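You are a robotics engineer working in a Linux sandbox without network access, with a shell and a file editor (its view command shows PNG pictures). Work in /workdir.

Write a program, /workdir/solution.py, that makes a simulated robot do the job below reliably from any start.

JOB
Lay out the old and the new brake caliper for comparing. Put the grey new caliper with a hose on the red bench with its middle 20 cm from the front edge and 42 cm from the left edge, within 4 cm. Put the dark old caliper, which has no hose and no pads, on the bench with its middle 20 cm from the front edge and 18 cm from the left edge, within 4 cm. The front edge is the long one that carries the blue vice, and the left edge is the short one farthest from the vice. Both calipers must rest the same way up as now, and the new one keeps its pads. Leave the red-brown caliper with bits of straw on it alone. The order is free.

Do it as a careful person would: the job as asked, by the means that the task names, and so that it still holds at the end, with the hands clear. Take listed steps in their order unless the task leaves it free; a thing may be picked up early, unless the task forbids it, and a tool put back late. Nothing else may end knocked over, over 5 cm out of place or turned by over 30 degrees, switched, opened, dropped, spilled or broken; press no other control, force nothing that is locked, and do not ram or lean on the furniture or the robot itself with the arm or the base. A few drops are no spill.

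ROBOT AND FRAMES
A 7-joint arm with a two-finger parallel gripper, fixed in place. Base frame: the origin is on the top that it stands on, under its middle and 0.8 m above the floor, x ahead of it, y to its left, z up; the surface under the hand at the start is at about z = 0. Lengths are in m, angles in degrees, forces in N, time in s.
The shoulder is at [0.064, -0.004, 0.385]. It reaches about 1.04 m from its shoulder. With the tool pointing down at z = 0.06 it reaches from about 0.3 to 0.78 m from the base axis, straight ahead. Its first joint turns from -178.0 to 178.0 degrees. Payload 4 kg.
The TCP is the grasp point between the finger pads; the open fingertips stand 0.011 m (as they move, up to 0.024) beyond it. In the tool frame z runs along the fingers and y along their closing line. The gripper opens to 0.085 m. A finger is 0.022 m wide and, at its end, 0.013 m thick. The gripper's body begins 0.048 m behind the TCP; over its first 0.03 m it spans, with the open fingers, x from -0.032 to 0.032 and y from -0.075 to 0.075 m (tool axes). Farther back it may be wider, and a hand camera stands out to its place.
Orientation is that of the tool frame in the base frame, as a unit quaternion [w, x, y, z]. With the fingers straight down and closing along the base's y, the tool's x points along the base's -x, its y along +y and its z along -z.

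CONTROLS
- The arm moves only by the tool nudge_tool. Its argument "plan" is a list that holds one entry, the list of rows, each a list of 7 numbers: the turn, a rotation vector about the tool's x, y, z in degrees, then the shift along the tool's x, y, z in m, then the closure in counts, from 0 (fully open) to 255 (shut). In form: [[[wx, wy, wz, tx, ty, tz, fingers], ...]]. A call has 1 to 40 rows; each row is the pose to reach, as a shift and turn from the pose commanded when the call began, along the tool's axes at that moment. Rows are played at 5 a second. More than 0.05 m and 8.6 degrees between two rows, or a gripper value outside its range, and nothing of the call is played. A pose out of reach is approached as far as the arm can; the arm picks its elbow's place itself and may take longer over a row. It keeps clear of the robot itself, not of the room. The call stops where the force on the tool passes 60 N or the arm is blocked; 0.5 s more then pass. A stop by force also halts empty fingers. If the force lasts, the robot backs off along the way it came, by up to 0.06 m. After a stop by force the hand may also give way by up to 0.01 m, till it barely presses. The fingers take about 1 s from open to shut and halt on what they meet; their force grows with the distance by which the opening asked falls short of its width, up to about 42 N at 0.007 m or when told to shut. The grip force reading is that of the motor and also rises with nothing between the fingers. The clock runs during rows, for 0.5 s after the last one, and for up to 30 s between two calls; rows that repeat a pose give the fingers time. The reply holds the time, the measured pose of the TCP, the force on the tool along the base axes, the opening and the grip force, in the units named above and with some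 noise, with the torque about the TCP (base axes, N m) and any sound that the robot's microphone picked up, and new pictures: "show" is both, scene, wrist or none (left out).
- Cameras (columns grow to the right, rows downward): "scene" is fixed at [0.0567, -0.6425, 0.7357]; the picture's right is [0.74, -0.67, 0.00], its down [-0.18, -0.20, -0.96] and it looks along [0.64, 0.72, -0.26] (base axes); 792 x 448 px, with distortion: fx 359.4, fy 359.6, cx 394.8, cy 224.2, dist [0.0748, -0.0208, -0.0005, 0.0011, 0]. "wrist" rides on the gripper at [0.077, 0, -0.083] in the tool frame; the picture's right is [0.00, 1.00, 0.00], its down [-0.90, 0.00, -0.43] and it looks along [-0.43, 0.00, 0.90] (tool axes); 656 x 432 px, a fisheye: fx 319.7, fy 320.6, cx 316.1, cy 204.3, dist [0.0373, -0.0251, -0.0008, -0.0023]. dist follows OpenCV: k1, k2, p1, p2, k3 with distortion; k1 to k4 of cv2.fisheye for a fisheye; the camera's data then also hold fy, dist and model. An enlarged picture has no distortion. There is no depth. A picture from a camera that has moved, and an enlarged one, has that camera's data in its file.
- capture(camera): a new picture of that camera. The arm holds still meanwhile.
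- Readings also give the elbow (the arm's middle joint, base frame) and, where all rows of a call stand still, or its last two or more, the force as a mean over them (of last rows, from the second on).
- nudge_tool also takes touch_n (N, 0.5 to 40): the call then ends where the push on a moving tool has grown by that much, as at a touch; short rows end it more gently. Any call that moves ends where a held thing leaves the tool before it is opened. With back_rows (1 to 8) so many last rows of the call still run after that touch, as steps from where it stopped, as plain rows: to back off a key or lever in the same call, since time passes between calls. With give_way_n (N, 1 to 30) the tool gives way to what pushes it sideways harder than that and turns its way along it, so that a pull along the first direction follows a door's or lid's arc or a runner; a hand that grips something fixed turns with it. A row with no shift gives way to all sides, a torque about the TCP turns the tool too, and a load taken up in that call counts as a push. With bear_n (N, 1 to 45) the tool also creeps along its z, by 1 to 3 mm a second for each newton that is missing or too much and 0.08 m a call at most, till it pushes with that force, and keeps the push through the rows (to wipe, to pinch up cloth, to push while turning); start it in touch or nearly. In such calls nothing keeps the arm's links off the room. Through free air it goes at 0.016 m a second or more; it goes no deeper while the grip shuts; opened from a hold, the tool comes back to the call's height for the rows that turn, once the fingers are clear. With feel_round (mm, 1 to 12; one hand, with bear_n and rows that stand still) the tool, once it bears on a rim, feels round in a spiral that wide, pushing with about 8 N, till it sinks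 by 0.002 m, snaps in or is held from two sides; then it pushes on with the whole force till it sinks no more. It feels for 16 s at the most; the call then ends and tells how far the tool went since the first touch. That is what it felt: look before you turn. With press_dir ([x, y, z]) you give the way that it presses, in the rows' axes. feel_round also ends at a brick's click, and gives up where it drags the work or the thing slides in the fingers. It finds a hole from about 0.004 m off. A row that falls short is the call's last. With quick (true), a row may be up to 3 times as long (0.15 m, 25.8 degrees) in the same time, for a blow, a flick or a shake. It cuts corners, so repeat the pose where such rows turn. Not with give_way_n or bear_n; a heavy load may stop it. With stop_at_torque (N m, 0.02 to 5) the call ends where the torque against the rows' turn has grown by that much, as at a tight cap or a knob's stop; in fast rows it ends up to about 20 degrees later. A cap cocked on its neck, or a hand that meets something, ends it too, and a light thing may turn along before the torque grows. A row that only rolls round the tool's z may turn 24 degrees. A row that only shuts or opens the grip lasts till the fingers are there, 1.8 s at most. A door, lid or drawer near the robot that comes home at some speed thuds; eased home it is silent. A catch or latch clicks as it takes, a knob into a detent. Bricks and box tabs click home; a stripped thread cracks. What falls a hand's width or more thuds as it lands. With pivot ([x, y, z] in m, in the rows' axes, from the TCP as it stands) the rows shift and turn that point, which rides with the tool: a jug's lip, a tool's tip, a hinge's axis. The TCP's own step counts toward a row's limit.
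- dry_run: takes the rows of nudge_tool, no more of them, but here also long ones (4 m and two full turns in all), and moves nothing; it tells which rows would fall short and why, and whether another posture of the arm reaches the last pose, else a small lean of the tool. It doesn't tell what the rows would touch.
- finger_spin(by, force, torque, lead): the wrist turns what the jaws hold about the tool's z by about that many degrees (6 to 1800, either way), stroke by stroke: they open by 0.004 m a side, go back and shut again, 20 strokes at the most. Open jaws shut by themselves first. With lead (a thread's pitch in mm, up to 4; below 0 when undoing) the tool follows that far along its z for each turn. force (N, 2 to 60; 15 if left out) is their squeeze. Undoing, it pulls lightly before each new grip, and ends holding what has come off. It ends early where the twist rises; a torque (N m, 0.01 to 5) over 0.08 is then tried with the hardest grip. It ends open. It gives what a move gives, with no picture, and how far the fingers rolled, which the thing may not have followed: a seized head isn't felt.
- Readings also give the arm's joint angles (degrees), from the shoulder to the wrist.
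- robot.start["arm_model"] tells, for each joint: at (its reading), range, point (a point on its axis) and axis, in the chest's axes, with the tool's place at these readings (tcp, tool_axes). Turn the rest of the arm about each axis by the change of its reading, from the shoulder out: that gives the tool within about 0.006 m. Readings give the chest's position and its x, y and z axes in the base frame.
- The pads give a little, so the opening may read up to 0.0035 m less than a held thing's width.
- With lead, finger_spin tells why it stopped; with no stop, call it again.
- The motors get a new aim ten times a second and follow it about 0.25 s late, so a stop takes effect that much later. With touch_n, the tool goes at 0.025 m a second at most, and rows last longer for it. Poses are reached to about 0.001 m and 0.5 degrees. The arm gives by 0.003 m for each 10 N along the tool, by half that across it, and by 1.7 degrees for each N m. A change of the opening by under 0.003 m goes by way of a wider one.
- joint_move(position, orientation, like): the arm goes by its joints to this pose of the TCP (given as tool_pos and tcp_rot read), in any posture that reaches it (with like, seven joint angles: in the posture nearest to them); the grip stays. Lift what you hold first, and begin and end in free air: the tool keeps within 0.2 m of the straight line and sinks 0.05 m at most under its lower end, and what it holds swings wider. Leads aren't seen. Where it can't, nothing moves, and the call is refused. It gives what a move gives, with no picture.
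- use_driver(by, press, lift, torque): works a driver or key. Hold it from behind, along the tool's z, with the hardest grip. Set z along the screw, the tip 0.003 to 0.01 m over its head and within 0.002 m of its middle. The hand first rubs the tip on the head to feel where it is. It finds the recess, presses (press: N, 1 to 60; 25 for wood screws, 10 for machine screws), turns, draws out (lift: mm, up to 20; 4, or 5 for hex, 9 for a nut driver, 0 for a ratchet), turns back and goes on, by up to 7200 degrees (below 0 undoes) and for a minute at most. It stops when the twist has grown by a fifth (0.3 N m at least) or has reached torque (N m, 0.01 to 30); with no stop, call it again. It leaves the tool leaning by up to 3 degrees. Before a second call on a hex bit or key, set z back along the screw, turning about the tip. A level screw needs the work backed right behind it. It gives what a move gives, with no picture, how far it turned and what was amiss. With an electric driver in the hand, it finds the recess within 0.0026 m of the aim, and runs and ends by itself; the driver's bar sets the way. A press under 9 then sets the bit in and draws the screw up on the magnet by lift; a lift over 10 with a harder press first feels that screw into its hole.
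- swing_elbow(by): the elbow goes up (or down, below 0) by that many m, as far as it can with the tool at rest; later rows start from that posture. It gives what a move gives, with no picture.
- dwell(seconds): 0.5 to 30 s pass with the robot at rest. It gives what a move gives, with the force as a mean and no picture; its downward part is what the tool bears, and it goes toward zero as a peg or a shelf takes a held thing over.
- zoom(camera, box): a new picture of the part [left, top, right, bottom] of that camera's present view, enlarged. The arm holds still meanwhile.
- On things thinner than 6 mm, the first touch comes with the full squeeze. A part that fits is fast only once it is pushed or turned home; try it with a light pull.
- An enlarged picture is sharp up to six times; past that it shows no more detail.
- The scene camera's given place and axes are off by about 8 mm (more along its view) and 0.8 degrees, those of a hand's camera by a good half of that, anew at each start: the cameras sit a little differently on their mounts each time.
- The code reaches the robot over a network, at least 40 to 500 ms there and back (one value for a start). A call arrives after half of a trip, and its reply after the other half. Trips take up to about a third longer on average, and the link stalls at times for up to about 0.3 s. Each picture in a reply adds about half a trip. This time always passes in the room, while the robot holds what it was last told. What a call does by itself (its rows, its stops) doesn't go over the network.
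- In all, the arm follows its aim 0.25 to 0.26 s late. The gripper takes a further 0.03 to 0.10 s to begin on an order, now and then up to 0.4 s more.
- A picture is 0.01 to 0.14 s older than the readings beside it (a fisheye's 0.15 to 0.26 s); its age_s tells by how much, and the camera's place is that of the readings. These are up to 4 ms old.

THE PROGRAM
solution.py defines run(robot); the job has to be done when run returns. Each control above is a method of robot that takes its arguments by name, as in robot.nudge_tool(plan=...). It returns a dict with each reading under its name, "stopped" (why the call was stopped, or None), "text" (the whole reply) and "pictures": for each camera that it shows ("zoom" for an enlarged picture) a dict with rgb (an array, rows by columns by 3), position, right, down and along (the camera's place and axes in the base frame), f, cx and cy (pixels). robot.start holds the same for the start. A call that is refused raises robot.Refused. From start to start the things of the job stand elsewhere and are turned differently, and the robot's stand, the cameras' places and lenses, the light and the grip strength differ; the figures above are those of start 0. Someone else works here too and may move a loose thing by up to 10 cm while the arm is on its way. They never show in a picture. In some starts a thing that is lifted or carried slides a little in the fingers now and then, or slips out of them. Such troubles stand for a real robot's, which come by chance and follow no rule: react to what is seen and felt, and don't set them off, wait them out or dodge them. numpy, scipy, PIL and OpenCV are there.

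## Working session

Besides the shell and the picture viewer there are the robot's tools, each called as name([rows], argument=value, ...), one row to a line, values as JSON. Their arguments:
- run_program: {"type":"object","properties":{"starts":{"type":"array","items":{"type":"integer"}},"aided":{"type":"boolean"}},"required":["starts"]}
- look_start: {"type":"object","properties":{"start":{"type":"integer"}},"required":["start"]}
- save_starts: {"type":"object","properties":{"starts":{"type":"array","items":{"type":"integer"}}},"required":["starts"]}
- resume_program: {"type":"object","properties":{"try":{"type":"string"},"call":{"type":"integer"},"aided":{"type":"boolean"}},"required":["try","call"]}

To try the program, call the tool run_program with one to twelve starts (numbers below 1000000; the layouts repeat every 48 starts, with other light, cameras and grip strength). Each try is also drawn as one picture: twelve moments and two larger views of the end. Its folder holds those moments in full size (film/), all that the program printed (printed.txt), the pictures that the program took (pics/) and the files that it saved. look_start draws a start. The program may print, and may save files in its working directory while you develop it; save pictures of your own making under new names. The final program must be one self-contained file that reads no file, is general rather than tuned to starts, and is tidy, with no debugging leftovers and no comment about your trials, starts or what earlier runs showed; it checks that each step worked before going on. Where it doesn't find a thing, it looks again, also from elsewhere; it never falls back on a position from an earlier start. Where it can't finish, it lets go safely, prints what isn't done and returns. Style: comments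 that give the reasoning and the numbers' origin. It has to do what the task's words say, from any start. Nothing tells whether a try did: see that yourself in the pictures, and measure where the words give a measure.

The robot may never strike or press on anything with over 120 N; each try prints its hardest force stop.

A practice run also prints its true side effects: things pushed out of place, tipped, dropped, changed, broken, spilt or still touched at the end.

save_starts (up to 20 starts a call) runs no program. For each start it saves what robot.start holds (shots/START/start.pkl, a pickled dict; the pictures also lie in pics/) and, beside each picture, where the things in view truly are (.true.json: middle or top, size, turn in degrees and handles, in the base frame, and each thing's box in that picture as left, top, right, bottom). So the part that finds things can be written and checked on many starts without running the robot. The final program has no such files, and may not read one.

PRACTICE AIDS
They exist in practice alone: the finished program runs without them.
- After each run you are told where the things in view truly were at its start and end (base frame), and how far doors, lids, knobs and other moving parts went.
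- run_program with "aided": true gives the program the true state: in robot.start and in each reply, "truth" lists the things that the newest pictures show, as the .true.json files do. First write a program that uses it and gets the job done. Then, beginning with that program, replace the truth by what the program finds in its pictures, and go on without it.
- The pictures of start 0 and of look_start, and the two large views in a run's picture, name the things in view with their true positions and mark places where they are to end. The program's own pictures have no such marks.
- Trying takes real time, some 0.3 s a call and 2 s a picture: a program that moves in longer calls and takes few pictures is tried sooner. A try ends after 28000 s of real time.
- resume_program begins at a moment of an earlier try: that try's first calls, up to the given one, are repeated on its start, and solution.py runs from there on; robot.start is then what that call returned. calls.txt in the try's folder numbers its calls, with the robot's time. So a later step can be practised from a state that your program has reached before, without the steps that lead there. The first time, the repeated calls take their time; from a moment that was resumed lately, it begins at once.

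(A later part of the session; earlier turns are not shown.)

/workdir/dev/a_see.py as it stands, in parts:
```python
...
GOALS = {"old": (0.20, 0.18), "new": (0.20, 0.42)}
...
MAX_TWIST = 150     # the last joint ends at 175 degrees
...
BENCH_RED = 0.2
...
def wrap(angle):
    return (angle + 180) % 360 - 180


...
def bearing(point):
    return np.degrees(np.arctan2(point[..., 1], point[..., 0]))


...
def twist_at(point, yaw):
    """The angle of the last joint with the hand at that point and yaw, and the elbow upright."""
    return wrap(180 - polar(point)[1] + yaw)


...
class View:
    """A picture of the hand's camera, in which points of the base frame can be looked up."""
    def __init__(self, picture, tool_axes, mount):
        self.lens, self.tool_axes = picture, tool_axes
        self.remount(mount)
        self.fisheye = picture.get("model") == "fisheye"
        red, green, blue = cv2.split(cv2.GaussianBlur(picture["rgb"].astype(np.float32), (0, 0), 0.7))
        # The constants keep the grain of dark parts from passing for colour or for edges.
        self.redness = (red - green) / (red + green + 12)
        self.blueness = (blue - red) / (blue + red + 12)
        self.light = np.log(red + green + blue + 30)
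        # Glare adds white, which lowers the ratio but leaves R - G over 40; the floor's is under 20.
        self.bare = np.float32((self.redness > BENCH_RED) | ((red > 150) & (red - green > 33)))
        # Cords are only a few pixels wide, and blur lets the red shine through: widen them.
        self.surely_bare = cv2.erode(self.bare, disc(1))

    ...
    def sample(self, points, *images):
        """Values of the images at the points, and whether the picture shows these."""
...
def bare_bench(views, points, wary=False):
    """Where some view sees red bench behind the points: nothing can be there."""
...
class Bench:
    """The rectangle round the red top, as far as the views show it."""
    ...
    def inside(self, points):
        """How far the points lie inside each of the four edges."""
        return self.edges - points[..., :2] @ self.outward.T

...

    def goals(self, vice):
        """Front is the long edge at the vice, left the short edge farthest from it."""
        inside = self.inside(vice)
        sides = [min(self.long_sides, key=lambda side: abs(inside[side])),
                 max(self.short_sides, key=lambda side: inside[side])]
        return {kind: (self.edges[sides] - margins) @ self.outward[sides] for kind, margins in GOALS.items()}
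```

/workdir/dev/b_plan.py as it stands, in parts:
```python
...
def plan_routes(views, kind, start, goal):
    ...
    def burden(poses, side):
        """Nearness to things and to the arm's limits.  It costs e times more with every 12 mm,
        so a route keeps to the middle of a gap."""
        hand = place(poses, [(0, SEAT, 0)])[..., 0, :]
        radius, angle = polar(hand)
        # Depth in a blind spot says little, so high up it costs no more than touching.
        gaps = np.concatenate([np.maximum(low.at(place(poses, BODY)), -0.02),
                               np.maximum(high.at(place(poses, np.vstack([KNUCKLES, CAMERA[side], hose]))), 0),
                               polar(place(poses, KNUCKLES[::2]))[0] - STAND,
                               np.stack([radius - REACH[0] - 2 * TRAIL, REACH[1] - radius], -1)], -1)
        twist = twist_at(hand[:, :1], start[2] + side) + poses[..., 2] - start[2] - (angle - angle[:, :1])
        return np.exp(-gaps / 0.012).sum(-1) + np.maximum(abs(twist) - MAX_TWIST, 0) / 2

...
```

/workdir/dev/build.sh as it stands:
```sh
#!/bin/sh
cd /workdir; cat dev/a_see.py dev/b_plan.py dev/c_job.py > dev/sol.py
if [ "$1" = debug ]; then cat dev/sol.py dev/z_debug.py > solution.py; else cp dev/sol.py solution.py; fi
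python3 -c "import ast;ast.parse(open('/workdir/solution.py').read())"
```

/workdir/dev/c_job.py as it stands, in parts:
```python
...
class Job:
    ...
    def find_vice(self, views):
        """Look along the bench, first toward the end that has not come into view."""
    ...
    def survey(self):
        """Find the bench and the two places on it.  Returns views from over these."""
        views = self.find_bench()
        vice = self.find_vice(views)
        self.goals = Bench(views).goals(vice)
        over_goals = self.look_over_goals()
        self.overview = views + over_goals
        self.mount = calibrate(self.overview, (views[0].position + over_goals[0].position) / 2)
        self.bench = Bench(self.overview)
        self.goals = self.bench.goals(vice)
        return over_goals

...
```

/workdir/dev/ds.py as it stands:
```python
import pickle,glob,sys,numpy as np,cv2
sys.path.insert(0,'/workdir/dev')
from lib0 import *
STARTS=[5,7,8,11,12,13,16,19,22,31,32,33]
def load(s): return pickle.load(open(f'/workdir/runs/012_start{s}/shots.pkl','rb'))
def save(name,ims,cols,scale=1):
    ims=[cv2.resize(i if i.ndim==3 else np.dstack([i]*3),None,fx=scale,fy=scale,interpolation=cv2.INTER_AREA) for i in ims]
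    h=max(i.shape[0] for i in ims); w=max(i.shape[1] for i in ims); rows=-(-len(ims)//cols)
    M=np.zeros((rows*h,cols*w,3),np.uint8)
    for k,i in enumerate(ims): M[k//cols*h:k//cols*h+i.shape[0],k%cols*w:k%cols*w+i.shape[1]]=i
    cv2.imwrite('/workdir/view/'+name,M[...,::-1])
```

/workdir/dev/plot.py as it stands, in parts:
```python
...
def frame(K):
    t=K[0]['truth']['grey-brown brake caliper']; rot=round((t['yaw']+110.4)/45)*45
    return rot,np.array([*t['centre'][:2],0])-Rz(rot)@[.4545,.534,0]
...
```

run_program(starts=[7,13,10,14,15,17], aided=true)

```text
start 7: the program ran to its end; ended at 283 s after 115 calls; force stops 0; side effects: none; picture: runs/019_start7/film.png
truly, at the start (base frame, m): grey-brown brake caliper middle [0.455, 0.534, 0.036], turned -111.0 degrees; red workbench top top [0.23, -0.15, 0.0], turned -90.0 degrees; old dirty brake caliper middle [0.133, 0.596, 0.036], turned 154.0 degrees; old dirty brake caliper bleed screw middle [0.082, 0.542, 0.039], turned to 0.0 degrees (shut 0.0, open 90.0); old dirty brake caliper piston middle [0.133, 0.597, 0.037], slid to 0.0084 (shut 0.0, open 0.016)
truly, at the end (base frame, m): grey-brown brake caliper middle [0.039, 0.332, 0.036], turned -112.0 degrees; red workbench top top [0.23, -0.15, 0.0], turned -90.0 degrees; old dirty brake caliper middle [0.038, 0.574, 0.036], turned 167.0 degrees; brake hose middle [0.204, 0.355, 0.111], turned to -0.0 degrees (shut 0.0, open 50.0); brake hose middle [0.166, 0.326, 0.101], turned to 0.5 degrees (shut 0.0, open 50.0); brake hose middle [0.152, 0.322, 0.095], turned to -0.2 degrees (shut 0.0, open 50.0); brake hose middle [0.139, 0.319, 0.088], turned to 0.5 degrees (shut 0.0, open 50.0); brake hose middle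 [0.125, 0.316, 0.08], turned to -0.2 degrees (shut 0.0, open 50.0); old dirty brake caliper bleed screw middle [0.001, 0.51, 0.039], turned to 0.0 degrees (shut 0.0, open 90.0); brake hose middle [0.115, 0.31, 0.071], turned to 0.5 degrees (shut 0.0, open 50.0); clean new outer brake pad middle [-0.023, 0.357, 0.041], turned -112.0 degrees; clean new inner brake pad middle [0.021, 0.339, 0.041], turned -112.0 degrees; grey-brown brake caliper left sleeve middle [0.08, 0.368, 0.035], slid to -0.0 (shut 0.0, open 0.058); hose fitting middle [0.105, 0.303, 0.061], turned to 0.0 degrees (shut 0.0, open 10.0); old dirty brake caliper piston middle [0.038, 0.575, 0.037], slid to 0.0084 (shut 0.0, open 0.016); grey-brown brake caliper bleed screw middle [0.113, 0.326, 0.039], turned to 0.0 degrees (shut 0.0, open 90.0)
truly, parts that move: old dirty brake caliper bleed screw turns from 0 (shut) to 90 (open) degrees: 0 at the start, 0 to 0 on the way, 0 at the end; old dirty brake caliper piston slides from 0 (shut) to 16 (open) mm: 8.4 at the start, 8.4 to 8.4 on the way, 8.4 at the end; spray button slides from 0 (shut) to 3 (open) mm: -0 at the start, -0 to -0 on the way, -0 at the end; red clamp lever turns from 0 (shut) to 24 (open) degrees: 5.7 at the start, 5.7 to 5.7 on the way, 5.7 at the end; black clamp lever turns from 0 (shut) to 24 (open) degrees: -0 at the start, -0 to -0 on the way, -0 at the end; old dirty brake caliper right sleeve slides from 0 (shut) to 58 (open) mm: 0 at the start, 0 to 0 on the way, 0 at the end; old dirty brake caliper left sleeve slides from 0 (shut) to 58 (open) mm: 0 at the start, 0 to 0 on the way, -0 at the end; hose fitting turns from 0 (shut) to 10 (open) degrees: 0 at the start, 0 to 0 on the way, 0 at the end
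t 39.1 rot 0 views 7 goals [[0.035, 0.57], [0.034, 0.33]] mount [-1.0, -2.0, -9.0]
t 52.3 old located err [1.0, 2.0, 0]
  side 90 n 20 turn [0.0, 6.0, 27.0, 30.0, 30.0] 4s
   hold z 0.0656 w 0.0612 F [2.0, -4.0, 16.0] lag [1.0, 2.0, 9.0] j [-30.0, 78.0, -46.0]
   slid z 0.0689 w 0.0619 F [14.0, 4.0, 16.0] lag [13.0, 9.0, 12.0] j [-33.0, 87.0, -34.0]
t 117.5 old located err [-0.0, 2.0, 0]
  side 90 n 4 turn [-0.0, -0.0, -0.0, -0.0, -0.0] 3s
   hold z 0.0657 w 0.0612 F [1.0, -3.0, 16.0] lag [0.0, 2.0, 9.0] j [-32.0, 82.0, -42.0]
   slid z 0.0673 w 0.0602 F [10.0, 10.0, 13.0] lag [9.0, 10.0, 10.0] j [-30.0, 87.0, -46.0]
t 193.9 new located err [0.0, -0.0, 0]
  side 90 n 69 turn [-0.0, 0.0, 7.0, 7.0, -0.0] 4s
   hold z 0.0661 w 0.061 F [-5.0, -6.0, 14.0] lag [0.0, -0.0, 9.0] j [-42.0, 46.0, 90.0]
   slid z 0.0672 w 0.0599 F [10.0, 5.0, 18.0] lag [5.0, 9.0, 9.0] j [-12.0, 132.0, -6.0]
The old caliper lies upright 4 mm from its place.
The new caliper lies upright 3 mm from its place.
t 280.7 max j3 80.0 true ends [[0.038, 0.332], [0.038, 0.574]]

start 13: the program ran to its end; ended at 256 s after 92 calls; force stops 0; side effects: none; picture: runs/019_start13/film.png
truly, at the start (base frame, m): grey-brown brake caliper middle [0.455, 0.534, 0.036], turned -111.0 degrees; red workbench top top [0.23, -0.15, 0.0], turned -90.0 degrees; old dirty brake caliper middle [0.222, 0.59, 0.036], turned 118.0 degrees
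truly, at the end (base frame, m): grey-brown brake caliper middle [0.037, 0.332, 0.036], turned -112.0 degrees; red workbench top top [0.23, -0.15, 0.0], turned -90.0 degrees; old dirty brake caliper middle [0.034, 0.571, 0.036], turned 176.0 degrees; brake hose middle [0.201, 0.356, 0.111], turned to -0.0 degrees (shut 0.0, open 50.0); brake hose middle [0.164, 0.326, 0.101], turned to 0.5 degrees (shut 0.0, open 50.0); brake hose middle [0.15, 0.322, 0.095], turned to -0.2 degrees (shut 0.0, open 50.0); brake hose middle [0.136, 0.319, 0.088], turned to 0.5 degrees (shut 0.0, open 50.0); brake hose middle [0.123, 0.316, 0.08], turned to -0.1 degrees (shut 0.0, open 50.0); old dirty brake caliper bleed screw middle [0.007, 0.501, 0.039], turned to 0.0 degrees (shut 0.0, open 90.0); brake hose middle [0.113, 0.31, 0.071], turned to 0.5 degrees (shut 0.0, open 50.0); clean new outer brake pad middle [-0.025, 0.356, 0.041], turned -112.0 degrees; clean new inner brake pad middle [0.019, 0.339, 0.041], turned -112.0 degrees; grey-brown brake caliper left sleeve middle [0.078, 0.368, 0.035], slid to -0.0 (shut 0.0, open 0.058); hose fitting middle [0.103, 0.303, 0.061], turned to 0.0 degrees (shut 0.0, open 10.0); old dirty brake caliper piston middle [0.034, 0.572, 0.037], slid to 0.0084 (shut 0.0, open 0.016); grey-brown brake caliper bleed screw middle [0.111, 0.326, 0.039], turned to -0.0 degrees (shut 0.0, open 90.0)
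truly, parts that move: spray button slides from 0 (shut) to 3 (open) mm: -0 at the start, -0 to -0 on the way, -0 at the end; red clamp lever turns from 0 (shut) to 24 (open) degrees: 5.7 at the start, 5.7 to 5.7 on the way, 5.7 at the end; old dirty brake caliper left sleeve slides from 0 (shut) to 58 (open) mm: 0 at the start, 0 to 0 on the way, 0 at the end; black clamp lever turns from 0 (shut) to 24 (open) degrees: -0 at the start, -0 to -0 on the way, -0 at the end; old dirty brake caliper piston slides from 0 (shut) to 16 (open) mm: 8.4 at the start, 8.4 to 8.4 on the way, 8.4 at the end; old dirty brake caliper bleed screw turns from 0 (shut) to 90 (open) degrees: 0 at the start, 0 to 0 on the way, 0 at the end; brake hose turns from 0 (shut) to 50 (open) degrees: 0.1 at the start, 0.1 to 0.1 on the way, 0.1 at the end; brake hose turns from 0 (shut) to 50 (open) degrees: -0 at the start, -0 to -0 on the way, -0 at the end
t 42.4 rot 0 views 7 goals [[0.033, 0.571], [0.031, 0.331]] mount [1.0, 3.0, 3.0]
t 74.3 old located err [0.0, -1.0, 0]
  side 90 n 38 turn [0.0, 29.0, 60.0, 60.0, 60.0] 3s
   hold z 0.0657 w 0.0612 F [-2.0, -4.0, 15.0] lag [1.0, 1.0, 8.0] j [-15.0, 74.0, -60.0]
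   slid z 0.0703 w 0.0578 F [14.0, 0.0, 17.0] lag [12.0, 5.0, 11.0] j [-25.0, 86.0, -32.0]
t 158.5 new located err [-1.0, -0.0, 0]
  side 90 n 69 turn [0.0, 0.0, 7.0, 7.0, 0.0] 4s
   hold z 0.0663 w 0.0608 F [-4.0, -8.0, 19.0] lag [0.0, -1.0, 9.0] j [-57.0, 46.0, 85.0]
   slid z 0.0693 w 0.0584 F [13.0, 6.0, 14.0] lag [8.0, 5.0, 9.0] j [-52.0, 130.0, -15.0]
The old caliper lies upright 1 mm from its place.
The new caliper lies upright 5 mm from its place.
t 252.9 max j3 84.6 true ends [[0.036, 0.332], [0.034, 0.571]]

start 10: the program ran to its end; ended at 191 s after 84 calls; force stops 0; side effects: none; picture: runs/019_start10/film.png
truly, at the start (base frame, m): grey-brown brake caliper middle [0.455, 0.534, 0.036], turned -111.0 degrees; red workbench top top [0.23, -0.15, 0.0], turned -90.0 degrees; old dirty brake caliper middle [0.178, 0.583, 0.036], turned -157.0 degrees
truly, at the end (base frame, m): grey-brown brake caliper middle [0.034, 0.332, 0.036], turned -112.0 degrees; red workbench top top [0.23, -0.15, 0.0], turned -90.0 degrees; old dirty brake caliper middle [0.032, 0.568, 0.036], turned -158.0 degrees; brake hose middle [0.199, 0.355, 0.111], turned to -0.0 degrees (shut 0.0, open 50.0); brake hose middle [0.162, 0.326, 0.101], turned to 0.5 degrees (shut 0.0, open 50.0); brake hose middle [0.148, 0.322, 0.095], turned to -0.2 degrees (shut 0.0, open 50.0); brake hose middle [0.134, 0.319, 0.088], turned to 0.4 degrees (shut 0.0, open 50.0); brake hose middle [0.121, 0.316, 0.08], turned to -0.2 degrees (shut 0.0, open 50.0); old dirty brake caliper bleed screw middle [0.038, 0.494, 0.039], turned to 0.0 degrees (shut 0.0, open 90.0); brake hose middle [0.11, 0.31, 0.071], turned to 0.5 degrees (shut 0.0, open 50.0); clean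 new outer brake pad middle [-0.027, 0.357, 0.041], turned -112.0 degrees; clean new inner brake pad middle [0.017, 0.339, 0.041], turned -112.0 degrees; grey-brown brake caliper left sleeve middle [0.076, 0.368, 0.035], slid to -0.0 (shut 0.0, open 0.058); hose fitting middle [0.101, 0.303, 0.061], turned to 0.0 degrees (shut 0.0, open 10.0); old dirty brake caliper piston middle [0.031, 0.569, 0.037], slid to 0.0084 (shut 0.0, open 0.016); grey-brown brake caliper bleed screw middle [0.109, 0.326, 0.039], turned to 0.0 degrees (shut 0.0, open 90.0)
truly, parts that move: spray button slides from 0 (shut) to 3 (open) mm: -0 at the start, -0 to -0 on the way, -0 at the end; red clamp lever turns from 0 (shut) to 24 (open) degrees: 5.7 at the start, 5.7 to 5.7 on the way, 5.7 at the end; old dirty brake caliper bleed screw turns from 0 (shut) to 90 (open) degrees: 0 at the start, 0 to 0 on the way, 0 at the end; black clamp lever turns from 0 (shut) to 24 (open) degrees: -0 at the start, -0 to -0 on the way, -0 at the end; old dirty brake caliper right sleeve slides from 0 (shut) to 58 (open) mm: 0 at the start, 0 to 0 on the way, 0 at the end; old dirty brake caliper piston slides from 0 (shut) to 16 (open) mm: 8.4 at the start, 8.4 to 8.4 on the way, 8.4 at the end; hose fitting turns from 0 (shut) to 10 (open) degrees: 0 at the start, 0 to 0 on the way, 0 at the end; brake hose turns from 0 (shut) to 50 (open) degrees: 0.1 at the start, 0.1 to 0.1 on the way, 0.1 at the end
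t 34.0 rot 0 views 7 goals [[0.03, 0.57], [0.03, 0.33]] mount [4.0, -2.0, -11.0]
t 50.1 old located err [-1.0, 1.0, 0]
  side 90 n 22 turn [-0.0, 0.0, 0.0, 0.0, -0.0] 3s
   hold z 0.0655 w 0.0619 F [-3.0, -5.0, 17.0] lag [-2.0, 0.0, 8.0] j [-39.0, 78.0, 5.0]
   slid z 0.0683 w 0.0594 F [8.0, -3.0, 16.0] lag [7.0, 0.0, 10.0] j [-36.0, 85.0, -13.0]
t 113.2 new located err [-0.0, -0.0, 0]
  side 90 n 70 turn [0.0, 0.0, 8.0, 8.0, 0.0] 3s
   hold z 0.0662 w 0.0608 F [-3.0, -5.0, 14.0] lag [0.0, -0.0, 9.0] j [-36.0, 46.0, 92.0]
   slid z 0.068 w 0.0597 F [11.0, 7.0, 19.0] lag [5.0, 8.0, 11.0] j [-5.0, 132.0, 20.0]
The old caliper lies upright 2 mm from its place.
The new caliper lies upright 2 mm from its place.
t 189.8 max j3 80.3 true ends [[0.034, 0.332], [0.032, 0.568]]

start 14: the program ran to its end; ended at 210 s after 88 calls; force stops 0; side effects: none; picture: runs/019_start14/film.png
truly, at the start (base frame, m): grey-brown brake caliper middle [0.455, 0.534, 0.036], turned -111.0 degrees; red workbench top top [0.23, -0.15, 0.0], turned -90.0 degrees; old dirty brake caliper middle [0.192, 0.59, 0.036], turned -85.0 degrees; old dirty brake caliper piston middle [0.191, 0.59, 0.037], slid to 0.0084 (shut 0.0, open 0.016); old dirty brake caliper right sleeve middle [0.221, 0.543, 0.035], slid to 0.0 (shut 0.0, open 0.058); old dirty brake caliper bleed screw middle [0.265, 0.574, 0.039], turned to 0.0 degrees (shut 0.0, open 90.0)
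truly, at the end (base frame, m): grey-brown brake caliper middle [0.054, 0.331, 0.036], turned -111.0 degrees; red workbench top top [0.23, -0.15, 0.0], turned -90.0 degrees; old dirty brake caliper middle [0.055, 0.575, 0.036], turned -40.0 degrees; brake hose middle [0.218, 0.355, 0.111], turned to -0.0 degrees (shut 0.0, open 50.0); brake hose middle [0.181, 0.325, 0.101], turned to 0.5 degrees (shut 0.0, open 50.0); brake hose middle [0.167, 0.321, 0.095], turned to -0.1 degrees (shut 0.0, open 50.0); brake hose middle [0.153, 0.318, 0.088], turned to 0.4 degrees (shut 0.0, open 50.0); brake hose middle [0.14, 0.315, 0.08], turned to -0.1 degrees (shut 0.0, open 50.0); brake hose middle [0.13, 0.309, 0.071], turned to 0.5 degrees (shut 0.0, open 50.0); clean new outer brake pad middle [-0.009, 0.355, 0.041], turned -111.0 degrees; clean new inner brake pad middle [0.036, 0.338, 0.041], turned -111.0 degrees; grey-brown brake caliper left sleeve middle [0.095, 0.367, 0.035], slid to -0.0 (shut 0.0, open 0.058); hose fitting middle [0.12, 0.302, 0.061], turned to 0.0 degrees (shut 0.0, open 10.0); old dirty brake caliper piston middle [0.055, 0.575, 0.037], slid to 0.0084 (shut 0.0, open 0.016); grey-brown brake caliper bleed screw middle [0.128, 0.325, 0.039], turned to 0.0 degrees (shut 0.0, open 90.0); old dirty brake caliper bleed screw middle [0.118, 0.616, 0.039], turned to 0.0 degrees (shut 0.0, open 90.0)
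truly, parts that move: old dirty brake caliper piston slides from 0 (shut) to 16 (open) mm: 8.4 at the start, 8.4 to 8.4 on the way, 8.4 at the end; old dirty brake caliper right sleeve slides from 0 (shut) to 58 (open) mm: 0 at the start, 0 to 0 on the way, -0 at the end; old dirty brake caliper bleed screw turns from 0 (shut) to 90 (open) degrees: 0 at the start, 0 to 0 on the way, 0 at the end; red clamp lever turns from 0 (shut) to 24 (open) degrees: 5.7 at the start, 5.7 to 5.7 on the way, 5.7 at the end; spray button slides from 0 (shut) to 3 (open) mm: -0 at the start, -0 to -0 on the way, -0 at the end; black clamp lever turns from 0 (shut) to 24 (open) degrees: -0 at the start, -0 to -0 on the way, -0 at the end; old dirty brake caliper left sleeve slides from 0 (shut) to 58 (open) mm: 0 at the start, 0 to 0 on the way, 0 at the end; brake hose turns from 0 (shut) to 50 (open) degrees: 0.1 at the start, 0.1 to 0.3 on the way, 0.3 at the end
t 35.1 rot 0 views 7 goals [[0.049, 0.57], [0.05, 0.33]] mount [-8.0, 3.0, 6.0]
t 53.7 old located err [1.0, 1.0, 0]
  side 90 n 29 turn [0.0, 2.0, 29.0, 45.0, 45.0] 3s
   hold z 0.0661 w 0.061 F [-1.0, -10.0, 18.0] lag [1.0, -3.0, 8.0] j [-50.0, 64.0, 80.0]
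   slid z 0.0682 w 0.059 F [10.0, -0.0, 19.0] lag [11.0, 4.0, 10.0] j [-56.0, 70.0, 105.0]
t 130.8 new located err [-2.0, 1.0, 0]
  side 90 n 68 turn [0.0, 0.0, 11.0, 11.0, 0.0] 4s
   hold z 0.0661 w 0.0609 F [-5.0, -9.0, 16.0] lag [0.0, -1.0, 8.0] j [-54.0, 46.0, 86.0]
   slid z 0.0681 w 0.0596 F [12.0, 4.0, 20.0] lag [8.0, 5.0, 9.0] j [-48.0, 130.0, -12.0]
The old caliper lies upright 7 mm from its place.
The new caliper lies upright 1 mm from its place.
t 208.3 max j3 82.1 true ends [[0.054, 0.331], [0.054, 0.575]]

start 15: the program ran to its end; ended at 213 s after 90 calls; force stops 0; side effects: none; picture: runs/019_start15/film.png
truly, at the start (base frame, m): grey-brown brake caliper middle [0.455, 0.534, 0.036], turned -111.0 degrees; red workbench top top [0.23, -0.15, 0.0], turned -90.0 degrees; old dirty brake caliper middle [0.184, 0.579, 0.036], turned 26.0 degrees; spray button middle [0.391, 0.673, 0.214], slid to -0.0 (shut 0.0, open 0.003); red charger clamp middle [0.593, 0.502, 0.235], turned 25.0 degrees; clean new outer brake pad middle [0.392, 0.557, 0.041], turned -111.0 degrees; red clamp lever middle [0.59, 0.501, 0.208], turned to 5.7 degrees (shut 0.0, open 24.0); old dirty brake caliper piston middle [0.185, 0.578, 0.037], slid to 0.0084 (shut 0.0, open 0.016); clean new inner brake pad middle [0.437, 0.541, 0.041], turned -111.0 degrees; black charger clamp middle [0.447, 0.396, 0.012], turned 56.0 degrees; old dirty brake caliper right sleeve middle [0.217, 0.623, 0.035], slid to 0.0 (shut 0.0, open 0.058); brake cleaner can middle [0.391, 0.673, 0.103], turned -160.0 degrees; old dirty brake caliper left sleeve middle [0.129, 0.58, 0.035], slid to 0.0 (shut 0.0, open 0.058); black clamp lever middle [0.47, 0.379, 0.012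], turned to -0.0 degrees (shut 0.0, open 24.0); hose fitting middle [0.522, 0.506, 0.061], turned to 0.0 degrees (shut 0.0, open 10.0); brake hose middle [0.531, 0.514, 0.071], turned to 0.1 degrees (shut 0.0, open 50.0)
truly, at the end (base frame, m): grey-brown brake caliper middle [0.05, 0.329, 0.036], turned -111.0 degrees; red workbench top top [0.23, -0.15, 0.0], turned -90.0 degrees; old dirty brake caliper middle [0.053, 0.568, 0.036], turned 28.0 degrees; brake hose middle [0.215, 0.353, 0.111], turned to -0.0 degrees (shut 0.0, open 50.0); brake hose middle [0.177, 0.324, 0.101], turned to 0.5 degrees (shut 0.0, open 50.0); brake hose middle [0.164, 0.319, 0.095], turned to -0.2 degrees (shut 0.0, open 50.0); brake hose middle [0.15, 0.317, 0.088], turned to 0.5 degrees (shut 0.0, open 50.0); brake hose middle [0.137, 0.314, 0.08], turned to -0.2 degrees (shut 0.0, open 50.0); brake hose middle [0.126, 0.308, 0.071], turned to 0.6 degrees (shut 0.0, open 50.0); clean new outer brake pad middle [-0.012, 0.354, 0.041], turned -111.0 degrees; clean new inner brake pad middle [0.032, 0.336, 0.041], turned -111.0 degrees; grey-brown brake caliper left sleeve middle [0.091, 0.365, 0.035], slid to 0.0 (shut 0.0, open 0.058); hose fitting middle [0.116, 0.3, 0.061], turned to 0.0 degrees (shut 0.0, open 10.0); old dirty brake caliper piston middle [0.053, 0.567, 0.037], slid to 0.0084 (shut 0.0, open 0.016); grey-brown brake caliper bleed screw middle [0.124, 0.324, 0.039], turned to 0.0 degrees (shut 0.0, open 90.0); grey-brown brake caliper right sleeve middle [0.055, 0.275, 0.035], slid to 0.0 (shut 0.0, open 0.058)
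truly, parts that move: spray button slides from 0 (shut) to 3 (open) mm: -0 at the start, -0 to -0 on the way, -0 at the end; red clamp lever turns from 0 (shut) to 24 (open) degrees: 5.7 at the start, 5.7 to 5.7 on the way, 5.7 at the end; old dirty brake caliper piston slides from 0 (shut) to 16 (open) mm: 8.4 at the start, 8.4 to 8.4 on the way, 8.4 at the end; old dirty brake caliper right sleeve slides from 0 (shut) to 58 (open) mm: 0 at the start, 0 to 0 on the way, 0 at the end; old dirty brake caliper left sleeve slides from 0 (shut) to 58 (open) mm: 0 at the start, 0 to 0 on the way, 0 at the end; black clamp lever turns from 0 (shut) to 24 (open) degrees: -0 at the start, -0 to -0 on the way, -0 at the end; hose fitting turns from 0 (shut) to 10 (open) degrees: 0 at the start, 0 to 0 on the way, 0 at the end; brake hose turns from 0 (shut) to 50 (open) degrees: 0.1 at the start, 0.1 to 0.1 on the way, 0.1 at the end
t 34.2 rot 0 views 7 goals [[0.045, 0.57], [0.045, 0.33]] mount [2.0, -0.0, -10.0]
t 50.1 old located err [0.0, 1.0, 0]
  side 90 n 23 turn [0.0, -2.0, 1.0, 4.0, 0.0] 3s
   hold z 0.0656 w 0.0616 F [0.0, -3.0, 14.0] lag [-1.0, 1.0, 7.0] j [8.0, 66.0, -138.0]
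   slid z 0.0675 w 0.0604 F [5.0, -2.0, 17.0] lag [3.0, 3.0, 9.0] j [10.0, 72.0, -150.0]
t 130.4 new located err [0.0, -0.0, 0]
  side 90 n 71 turn [0.0, 0.0, 14.0, 14.0, 0.0] 3s
   hold z 0.0659 w 0.0616 F [-1.0, -2.0, 12.0] lag [1.0, 0.0, 9.0] j [-25.0, 47.0, 97.0]
   slid z 0.0678 w 0.0595 F [13.0, 1.0, 21.0] lag [8.0, 1.0, 7.0] j [-2.0, 132.0, 43.0]
The old caliper lies upright 7 mm from its place.
The new caliper lies upright 4 mm from its place.
t 211.4 max j3 47.8 true ends [[0.05, 0.329], [0.052, 0.568]]

start 17: the program ran to its end; ended at 199 s after 91 calls; force stops 0; side effects: none; picture: runs/019_start17/film.png
truly, at the start (base frame, m): grey-brown brake caliper middle [0.455, 0.534, 0.036], turned -111.0 degrees; red workbench top top [0.23, -0.15, 0.0], turned -90.0 degrees; old dirty brake caliper middle [0.146, 0.585, 0.036], turned 127.0 degrees; old dirty brake caliper left sleeve middle [0.156, 0.531, 0.035], slid to 0.0 (shut 0.0, open 0.058); old dirty brake caliper piston middle [0.147, 0.585, 0.037], slid to 0.0084 (shut 0.0, open 0.016); old dirty brake caliper bleed screw middle [0.076, 0.559, 0.039], turned to -0.0 degrees (shut 0.0, open 90.0); old dirty brake caliper right sleeve middle [0.096, 0.608, 0.035], slid to 0.0 (shut 0.0, open 0.058); spray button middle [0.391, 0.673, 0.214], slid to -0.0 (shut 0.0, open 0.003); brake cleaner can middle [0.391, 0.673, 0.103], turned -160.0 degrees; clean new outer brake pad middle [0.392, 0.557, 0.041], turned -111.0 degrees; clean new inner brake pad middle [0.437, 0.541, 0.041], turned -111.0 degrees; black charger clamp middle [0.447, 0.396, 0.012], turned 56.0 degrees; hose fitting middle [0.522, 0.506, 0.061], turned to 0.0 degrees (shut 0.0, open 10.0); brake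 hose middle [0.531, 0.514, 0.071], turned to 0.1 degrees (shut 0.0, open 50.0); brake hose middle [0.542, 0.52, 0.08], turned to -0.0 degrees (shut 0.0, open 50.0); black clamp lever middle [0.47, 0.379, 0.012], turned to -0.0 degrees (shut 0.0, open 24.0)
truly, at the end (base frame, m): grey-brown brake caliper middle [0.055, 0.332, 0.036], turned -111.0 degrees; red workbench top top [0.23, -0.15, 0.0], turned -90.0 degrees; old dirty brake caliper middle [0.051, 0.572, 0.036], turned 171.0 degrees; brake hose middle [0.22, 0.357, 0.111], turned to -0.0 degrees (shut 0.0, open 50.0); brake hose middle [0.183, 0.328, 0.101], turned to 0.5 degrees (shut 0.0, open 50.0); brake hose middle [0.169, 0.323, 0.095], turned to -0.1 degrees (shut 0.0, open 50.0); brake hose middle [0.155, 0.32, 0.088], turned to 0.4 degrees (shut 0.0, open 50.0); brake hose middle [0.142, 0.317, 0.08], turned to -0.1 degrees (shut 0.0, open 50.0); old dirty brake caliper bleed screw middle [0.017, 0.506, 0.039], turned to 0.0 degrees (shut 0.0, open 90.0); brake hose middle [0.131, 0.312, 0.071], turned to 0.5 degrees (shut 0.0, open 50.0); clean new outer brake pad middle [-0.007, 0.357, 0.041], turned -111.0 degrees; clean new inner brake pad middle [0.037, 0.339, 0.041], turned -111.0 degrees; grey-brown brake caliper left sleeve middle [0.096, 0.369, 0.035], slid to -0.0 (shut 0.0, open 0.058); hose fitting middle [0.122, 0.304, 0.061], turned to 0.0 degrees (shut 0.0, open 10.0); old dirty brake caliper piston middle [0.051, 0.573, 0.037], slid to 0.0084 (shut 0.0, open 0.016); grey-brown brake caliper bleed screw middle [0.13, 0.327, 0.039], turned to 0.0 degrees (shut 0.0, open 90.0)
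truly, parts that move: old dirty brake caliper left sleeve slides from 0 (shut) to 58 (open) mm: 0 at the start, 0 to 0 on the way, 0 at the end; old dirty brake caliper piston slides from 0 (shut) to 16 (open) mm: 8.4 at the start, 8.4 to 8.4 on the way, 8.4 at the end; old dirty brake caliper bleed screw turns from 0 (shut) to 90 (open) degrees: -0 at the start, -0 to -0 on the way, 0 at the end; old dirty brake caliper right sleeve slides from 0 (shut) to 58 (open) mm: 0 at the start, 0 to 0 on the way, -0 at the end; spray button slides from 0 (shut) to 3 (open) mm: -0 at the start, -0 to -0 on the way, -0 at the end; hose fitting turns from 0 (shut) to 10 (open) degrees: 0 at the start, 0 to 0 on the way, 0 at the end; brake hose turns from 0 (shut) to 50 (open) degrees: 0.1 at the start, 0.1 to 0.3 on the way, 0.3 at the end; brake hose turns from 0 (shut) to 50 (open) degrees: -0 at the start, -0 to -0 on the way, -0 at the end
t 32.5 rot 0 views 7 goals [[0.049, 0.57], [0.049, 0.33]] mount [2.0, 2.0, 3.0]
t 43.4 old located err [1.0, 1.0, 0]
  side 90 n 25 turn [-0.0, 13.0, 45.0, 45.0, 45.0] 4s
   hold z 0.0658 w 0.0612 F [0.0, -7.0, 16.0] lag [1.0, 0.0, 9.0] j [-9.0, 79.0, -54.0]
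   slid z 0.0688 w 0.0587 F [10.0, -1.0, 18.0] lag [9.0, 4.0, 11.0] j [-17.0, 87.0, -30.0]
t 120.2 new located err [0.0, -0.0, 0]
  side 90 n 68 turn [0.0, 0.0, 8.0, 8.0, 0.0] 3s
   hold z 0.0662 w 0.0608 F [-5.0, -7.0, 15.0] lag [1.0, -0.0, 10.0] j [-26.0, 46.0, 96.0]
   slid z 0.0686 w 0.0587 F [12.0, 8.0, 20.0] lag [8.0, 9.0, 11.0] j [-2.0, 132.0, 40.0]
The old caliper lies upright 2 mm from its place.
The new caliper lies upright 4 mm from its place.
t 197.7 max j3 51.4 true ends [[0.054, 0.332], [0.05, 0.572]]
```

```bash
cd /workdir && cat > dev/t19.py <<'E'
import sys; sys.path.insert(0,'dev')
from plot import *
K=pickle.load(open('runs/019_start10/keep.pkl','rb')); rot,o=frame(K); k=K[0]
V=[View(*v,k['mount']) for v in k['views']]
X,Y=np.meshgrid(np.arange(-.3,.2,.0025),np.arange(.85,-.9,-.0025)); P=np.stack([X,Y,X*0],-1)@Rz(rot).T+o
ims=[]
for v in V:
    print(np.round((v.position-o)@Rz(rot),2),end=' ')
    r,g,b,bare,sh=v.sample(P,*cv2.split(v.lens['rgb']),v.bare); im=np.uint8(np.dstack([r,g,b])*(.4+.6*(sh&(bare>.5)))[...,None]); im[::4,60]=(0,255,0); im[40,::4]=(0,255,0); ims.append(im)
save('a.png',ims,7,1)
E
python3 dev/t19.py
```

```text
[-0.15  0.26  0.54] [-0.21  0.36  0.53] [-0.11  0.42  0.53] [-0.05  0.32  0.53] [0.4  0.39 0.48] [-0.05  0.43  0.45] [0.11 0.45 0.45] 
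```

View /workdir/view/a.png

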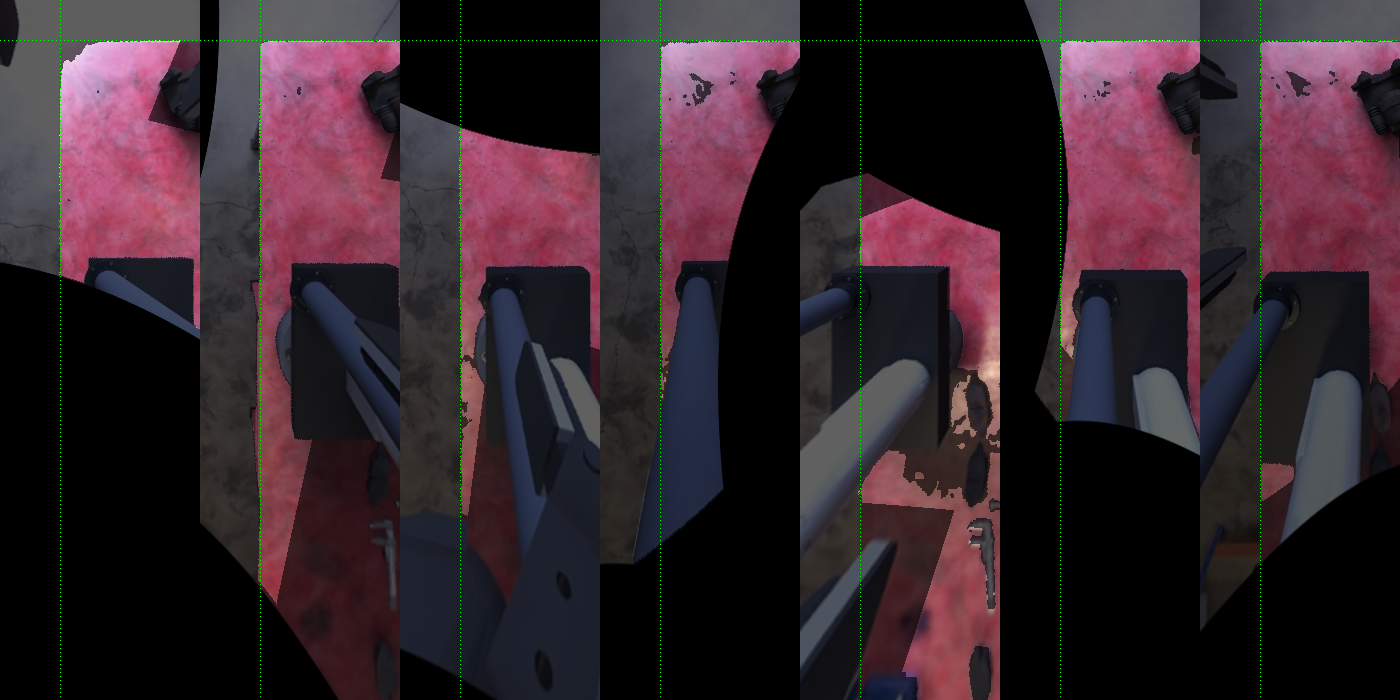

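```bash
cd /workdir && python3 - <<'E'
p='dev/c_job.py'; s=open(p).read()
s=s.replace('''        self.goals = self.bench.goals(vice)
        return over_goals''','''        # From beyond an edge the red frame under the top shows too, and would pass for more top.
        self.goals = Bench([view for view in self.overview if self.bench.inside(view.position).min() > 0.05]).goals(vice)
        return over_goals''')
open(p,'w').write(s)
E
dev/build.sh debug; cat > dev/t20.py <<'E'
import sys; sys.path.insert(0,'dev')
from plot import *
for d in sorted(glob.glob('runs/01[789]_*')):
    K=pickle.load(open(f'{d}/keep.pkl','rb')); rot,o=frame(K); k=K[0]
    V=[View(*v,k['mount']) for v in k['views']]; b=Bench(V); W=[v for v in V if b.inside(v.position).min()>.05]; c=Bench(W)
    g=c.goals(c.find_vice(V[4]))
    print(d[5:],len(W),[np.round(1e3*(((np.r_[g[n],0]-o)@Rz(rot))[:2]-t)).tolist() for n,t in (('old',(.05,.57)),('new',(.05,.33)))],'size',np.round([c.edges[c.short_sides].sum(),c.edges[c.long_sides].sum()],2))
E
python3 dev/t20.py
```

```text
017_start33 6 [[-5.0, 1.0], [-5.0, 1.0]] size [1.94 0.69]
017_start5 7 [[-19.0, 0.0], [-19.0, 0.0]] size [2.02 0.69]
018_start0 7 [[1.0, -0.0], [1.0, -0.0]] size [1.92 0.66]
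018_start12 7 [[-2.0, -0.0], [-1.0, -0.0]] size [1.9  0.66]
018_start33 6 [[-2.0, -2.0], [-3.0, -2.0]] size [1.94 0.69]
018_start8 7 [[-9.0, -0.0], [-8.0, -0.0]] size [1.92 0.66]
019_start10 5 [[-2.0, -0.0], [-1.0, -0.0]] size [1.96 0.66]
019_start13 5 [[-1.0, 0.0], [-1.0, 0.0]] size [1.94 0.66]
019_start14 7 [[-1.0, 0.0], [-0.0, 0.0]] size [1.89 0.65]
019_start15 7 [[-5.0, 0.0], [-5.0, 0.0]] size [2.   0.68]
019_start17 7 [[-1.0, 0.0], [-1.0, 0.0]] size [1.92 0.66]
019_start7 5 [[-4.0, -0.0], [-3.0, -0.0]] size [1.95 0.66]
```

```bash
cd /workdir && python3 - <<'E'
p='dev/a_see.py'; s=open(p).read()
a=s.index('    def goals(self, vice):')
s=s[:a]+'''    def goals(self, vice, close_views=()):
        """Front is the long edge at the vice, left the short edge farthest from it."""
        inside = self.inside(vice)
        sides = [min(self.long_sides, key=lambda side: abs(inside[side])),
                 max(self.short_sides, key=lambda side: inside[side])]
        edges, outward = self.edges[sides], self.outward[sides]
        # The rectangle may be 2 cm out: from beyond an edge, the red frame under the top shows
        # too.  So measure both edges again next to their corner, in views from over the top.
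        across, along = np.meshgrid(np.arange(-0.06, 0.06, 0.001), np.arange(-0.35, -0.05, 0.01))
        for edge, offsets in enumerate([(across, along), (along, across)]):
            points = np.dstack([(edges + np.dstack(offsets)) @ outward, np.zeros_like(along)])
            rim = [line[bare].max() for line, bare in zip(across, bare_bench(close_views, points)) if bare.any()]
            if rim:
                edges[edge] += np.median(rim)
        return {kind: (edges - margins) @ outward for kind, margins in GOALS.items()}
'''
open(p,'w').write(s)
p='dev/c_job.py'; s=open(p).read()
s=s.replace('''        # From beyond an edge the red frame under the top shows too, and would pass for more top.
        self.goals = Bench([view for view in self.overview if self.bench.inside(view.position).min() > 0.05]).goals(vice)
''','''        self.goals = self.bench.goals(vice, over_goals)
''')
open(p,'w').write(s)
E
dev/build.sh debug; cat > dev/t20.py <<'E'
import sys; sys.path.insert(0,'dev')
from plot import *
for d in sorted(glob.glob('runs/01[789]_*')):
    K=pickle.load(open(f'{d}/keep.pkl','rb')); rot,o=frame(K); k=K[0]
    V=[View(*v,k['mount']) for v in k['views']]; c=Bench(V)
    g=c.goals(c.find_vice(V[4]),V[-2:])
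    print(d[5:],[np.round(1e3*(((np.r_[g[n],0]-o)@Rz(rot))[:2]-t)).tolist() for n,t in (('old',(.05,.57)),('new',(.05,.33)))],'ang %.1f'%((bearing(c.outward[0])-rot+45)%90-45))
E
python3 dev/t20.py
```

```text
017_start33 [[0.0, -3.0], [2.0, -3.0]] ang 0.4
017_start5 [[-0.0, 0.0], [-0.0, 0.0]] ang 0.0
018_start0 [[0.0, -2.0], [0.0, -2.0]] ang 0.0
018_start12 [[2.0, -2.0], [3.0, -2.0]] ang 0.2
018_start33 [[1.0, -3.0], [0.0, -3.0]] ang -0.2
018_start8 [[1.0, -2.0], [2.0, -2.0]] ang 0.2
019_start10 [[-0.0, -1.0], [-0.0, -1.0]] ang 0.0
019_start13 [[0.0, -2.0], [-1.0, -2.0]] ang -0.4
019_start14 [[1.0, -2.0], [2.0, -2.0]] ang 0.2
019_start15 [[-1.0, -1.0], [-1.0, -1.0]] ang 0.0
019_start17 [[1.0, -2.0], [1.0, -2.0]] ang 0.0
019_start7 [[-1.0, -1.0], [-1.0, -1.0]] ang 0.0
```

```bash
cd /workdir && python3 - <<'E'
p='dev/a_see.py'; s=open(p).read()
s=s.replace('''        self.bare = np.float32((self.redness > BENCH_RED) | ((red > 150) & (red - green > 33)))''','''        glare = (red - green > 33) & ((red > 150) | (blue > green))
        self.bare = np.float32((self.redness > BENCH_RED) | glare)''')
open(p,'w').write(s)
p='dev/b_plan.py'; s=open(p).read()
s=s.replace("np.maximum(abs(twist) - MAX_TWIST, 0) / 2","np.maximum(abs(twist) - MAX_TWIST, 0) ** 2 / 10")
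open(p,'w').write(s)
E
dev/build.sh debug; python3 - <<'E'
import sys,json; sys.path.insert(0,'dev')
from plot import *
for s in range(40):
    T={}
    for f in glob.glob(f'shots/{s}/pics/*.true.json'):
        J=json.load(open(f)); J=J if isinstance(J,list) else J.get('things',J)
        for t in J: T[t['name']]=t
    n,od=T.get('grey-brown brake caliper'),T.get('old dirty brake caliper')
    if n and od:
        rot=round((n['yaw']+110.4)/45)*45; o=np.array([*n['centre'][:2],0])-Rz(rot)@[.4545,.534,0]
        print(s,wrap(rot),np.round(o[:2],2).tolist(),'tw %.0f'%twist_at(np.array(od['centre']),od['yaw']+90),end=' | ')
    else: print(s,'?',end=' | ')
E
```

```text
0 -45 [0.0, -0.0] tw -31 | 1 0 [0.0, 0.0] tw -47 | 2 0 [-0.0, 0.0] tw 110 | 3 0 [-0.0, 0.0] tw 165 | 4 0 [0.0, 0.0] tw -60 | 5 0 [-0.0, -0.05] tw 2 | 6 0 [-0.0, -0.05] tw -76 | 7 0 [0.0, 0.0] tw -19 | 8 -135 [-0.04, 0.04] tw 164 | 9 0 [0.0, 0.0] tw -166 | 10 0 [0.0, 0.0] tw 34 | 11 0 [0.0, 0.0] tw 2 | 12 -45 [-0.04, -0.04] tw 101 | 13 0 [0.0, 0.0] tw -47 | 14 0 [0.0, 0.0] tw 108 | 15 0 [0.0, 0.0] tw -142 | 16 -45 [-0.04, -0.04] tw 112 | 17 0 [0.0, 0.0] tw -45 | 18 0 [-0.0, 0.0] tw -141 | 19 0 [0.0, 0.0] tw -51 | 20 0 [0.0, 0.0] tw 8 | 21 0 [-0.0, 0.0] tw 18 | 22 -135 [-0.04, 0.04] tw 86 | 23 0 [0.0, 0.0] tw -142 | 24 0 [-0.0, -0.05] tw -40 | 25 0 [0.0, 0.0] tw -98 | 26 0 [-0.0, 0.0] tw 115 | 27 0 [0.0, 0.0] tw 146 | 28 0 [-0.0, -0.05] tw -177 | 29 0 [-0.0, 0.0] tw -160 | 30 0 [0.0, 0.0] tw 66 | 31 0 [0.0, 0.0] tw 29 | 32 -135 [-0.0, -0.0] tw 12 | 33 -45 [-0.07, -0.0] tw -69 | 34 0 [0.0, 0.0] tw -70 | 35 0 [0.0, 0.0] tw 144 | 36 0 [0.0, 0.0] tw 77 | 37 0 [-0.0, -0.05] tw 118 | 38 0 [0.0, 0.0] tw 8 | 39 0 [-0.0, 0.0] tw -48 | 
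```

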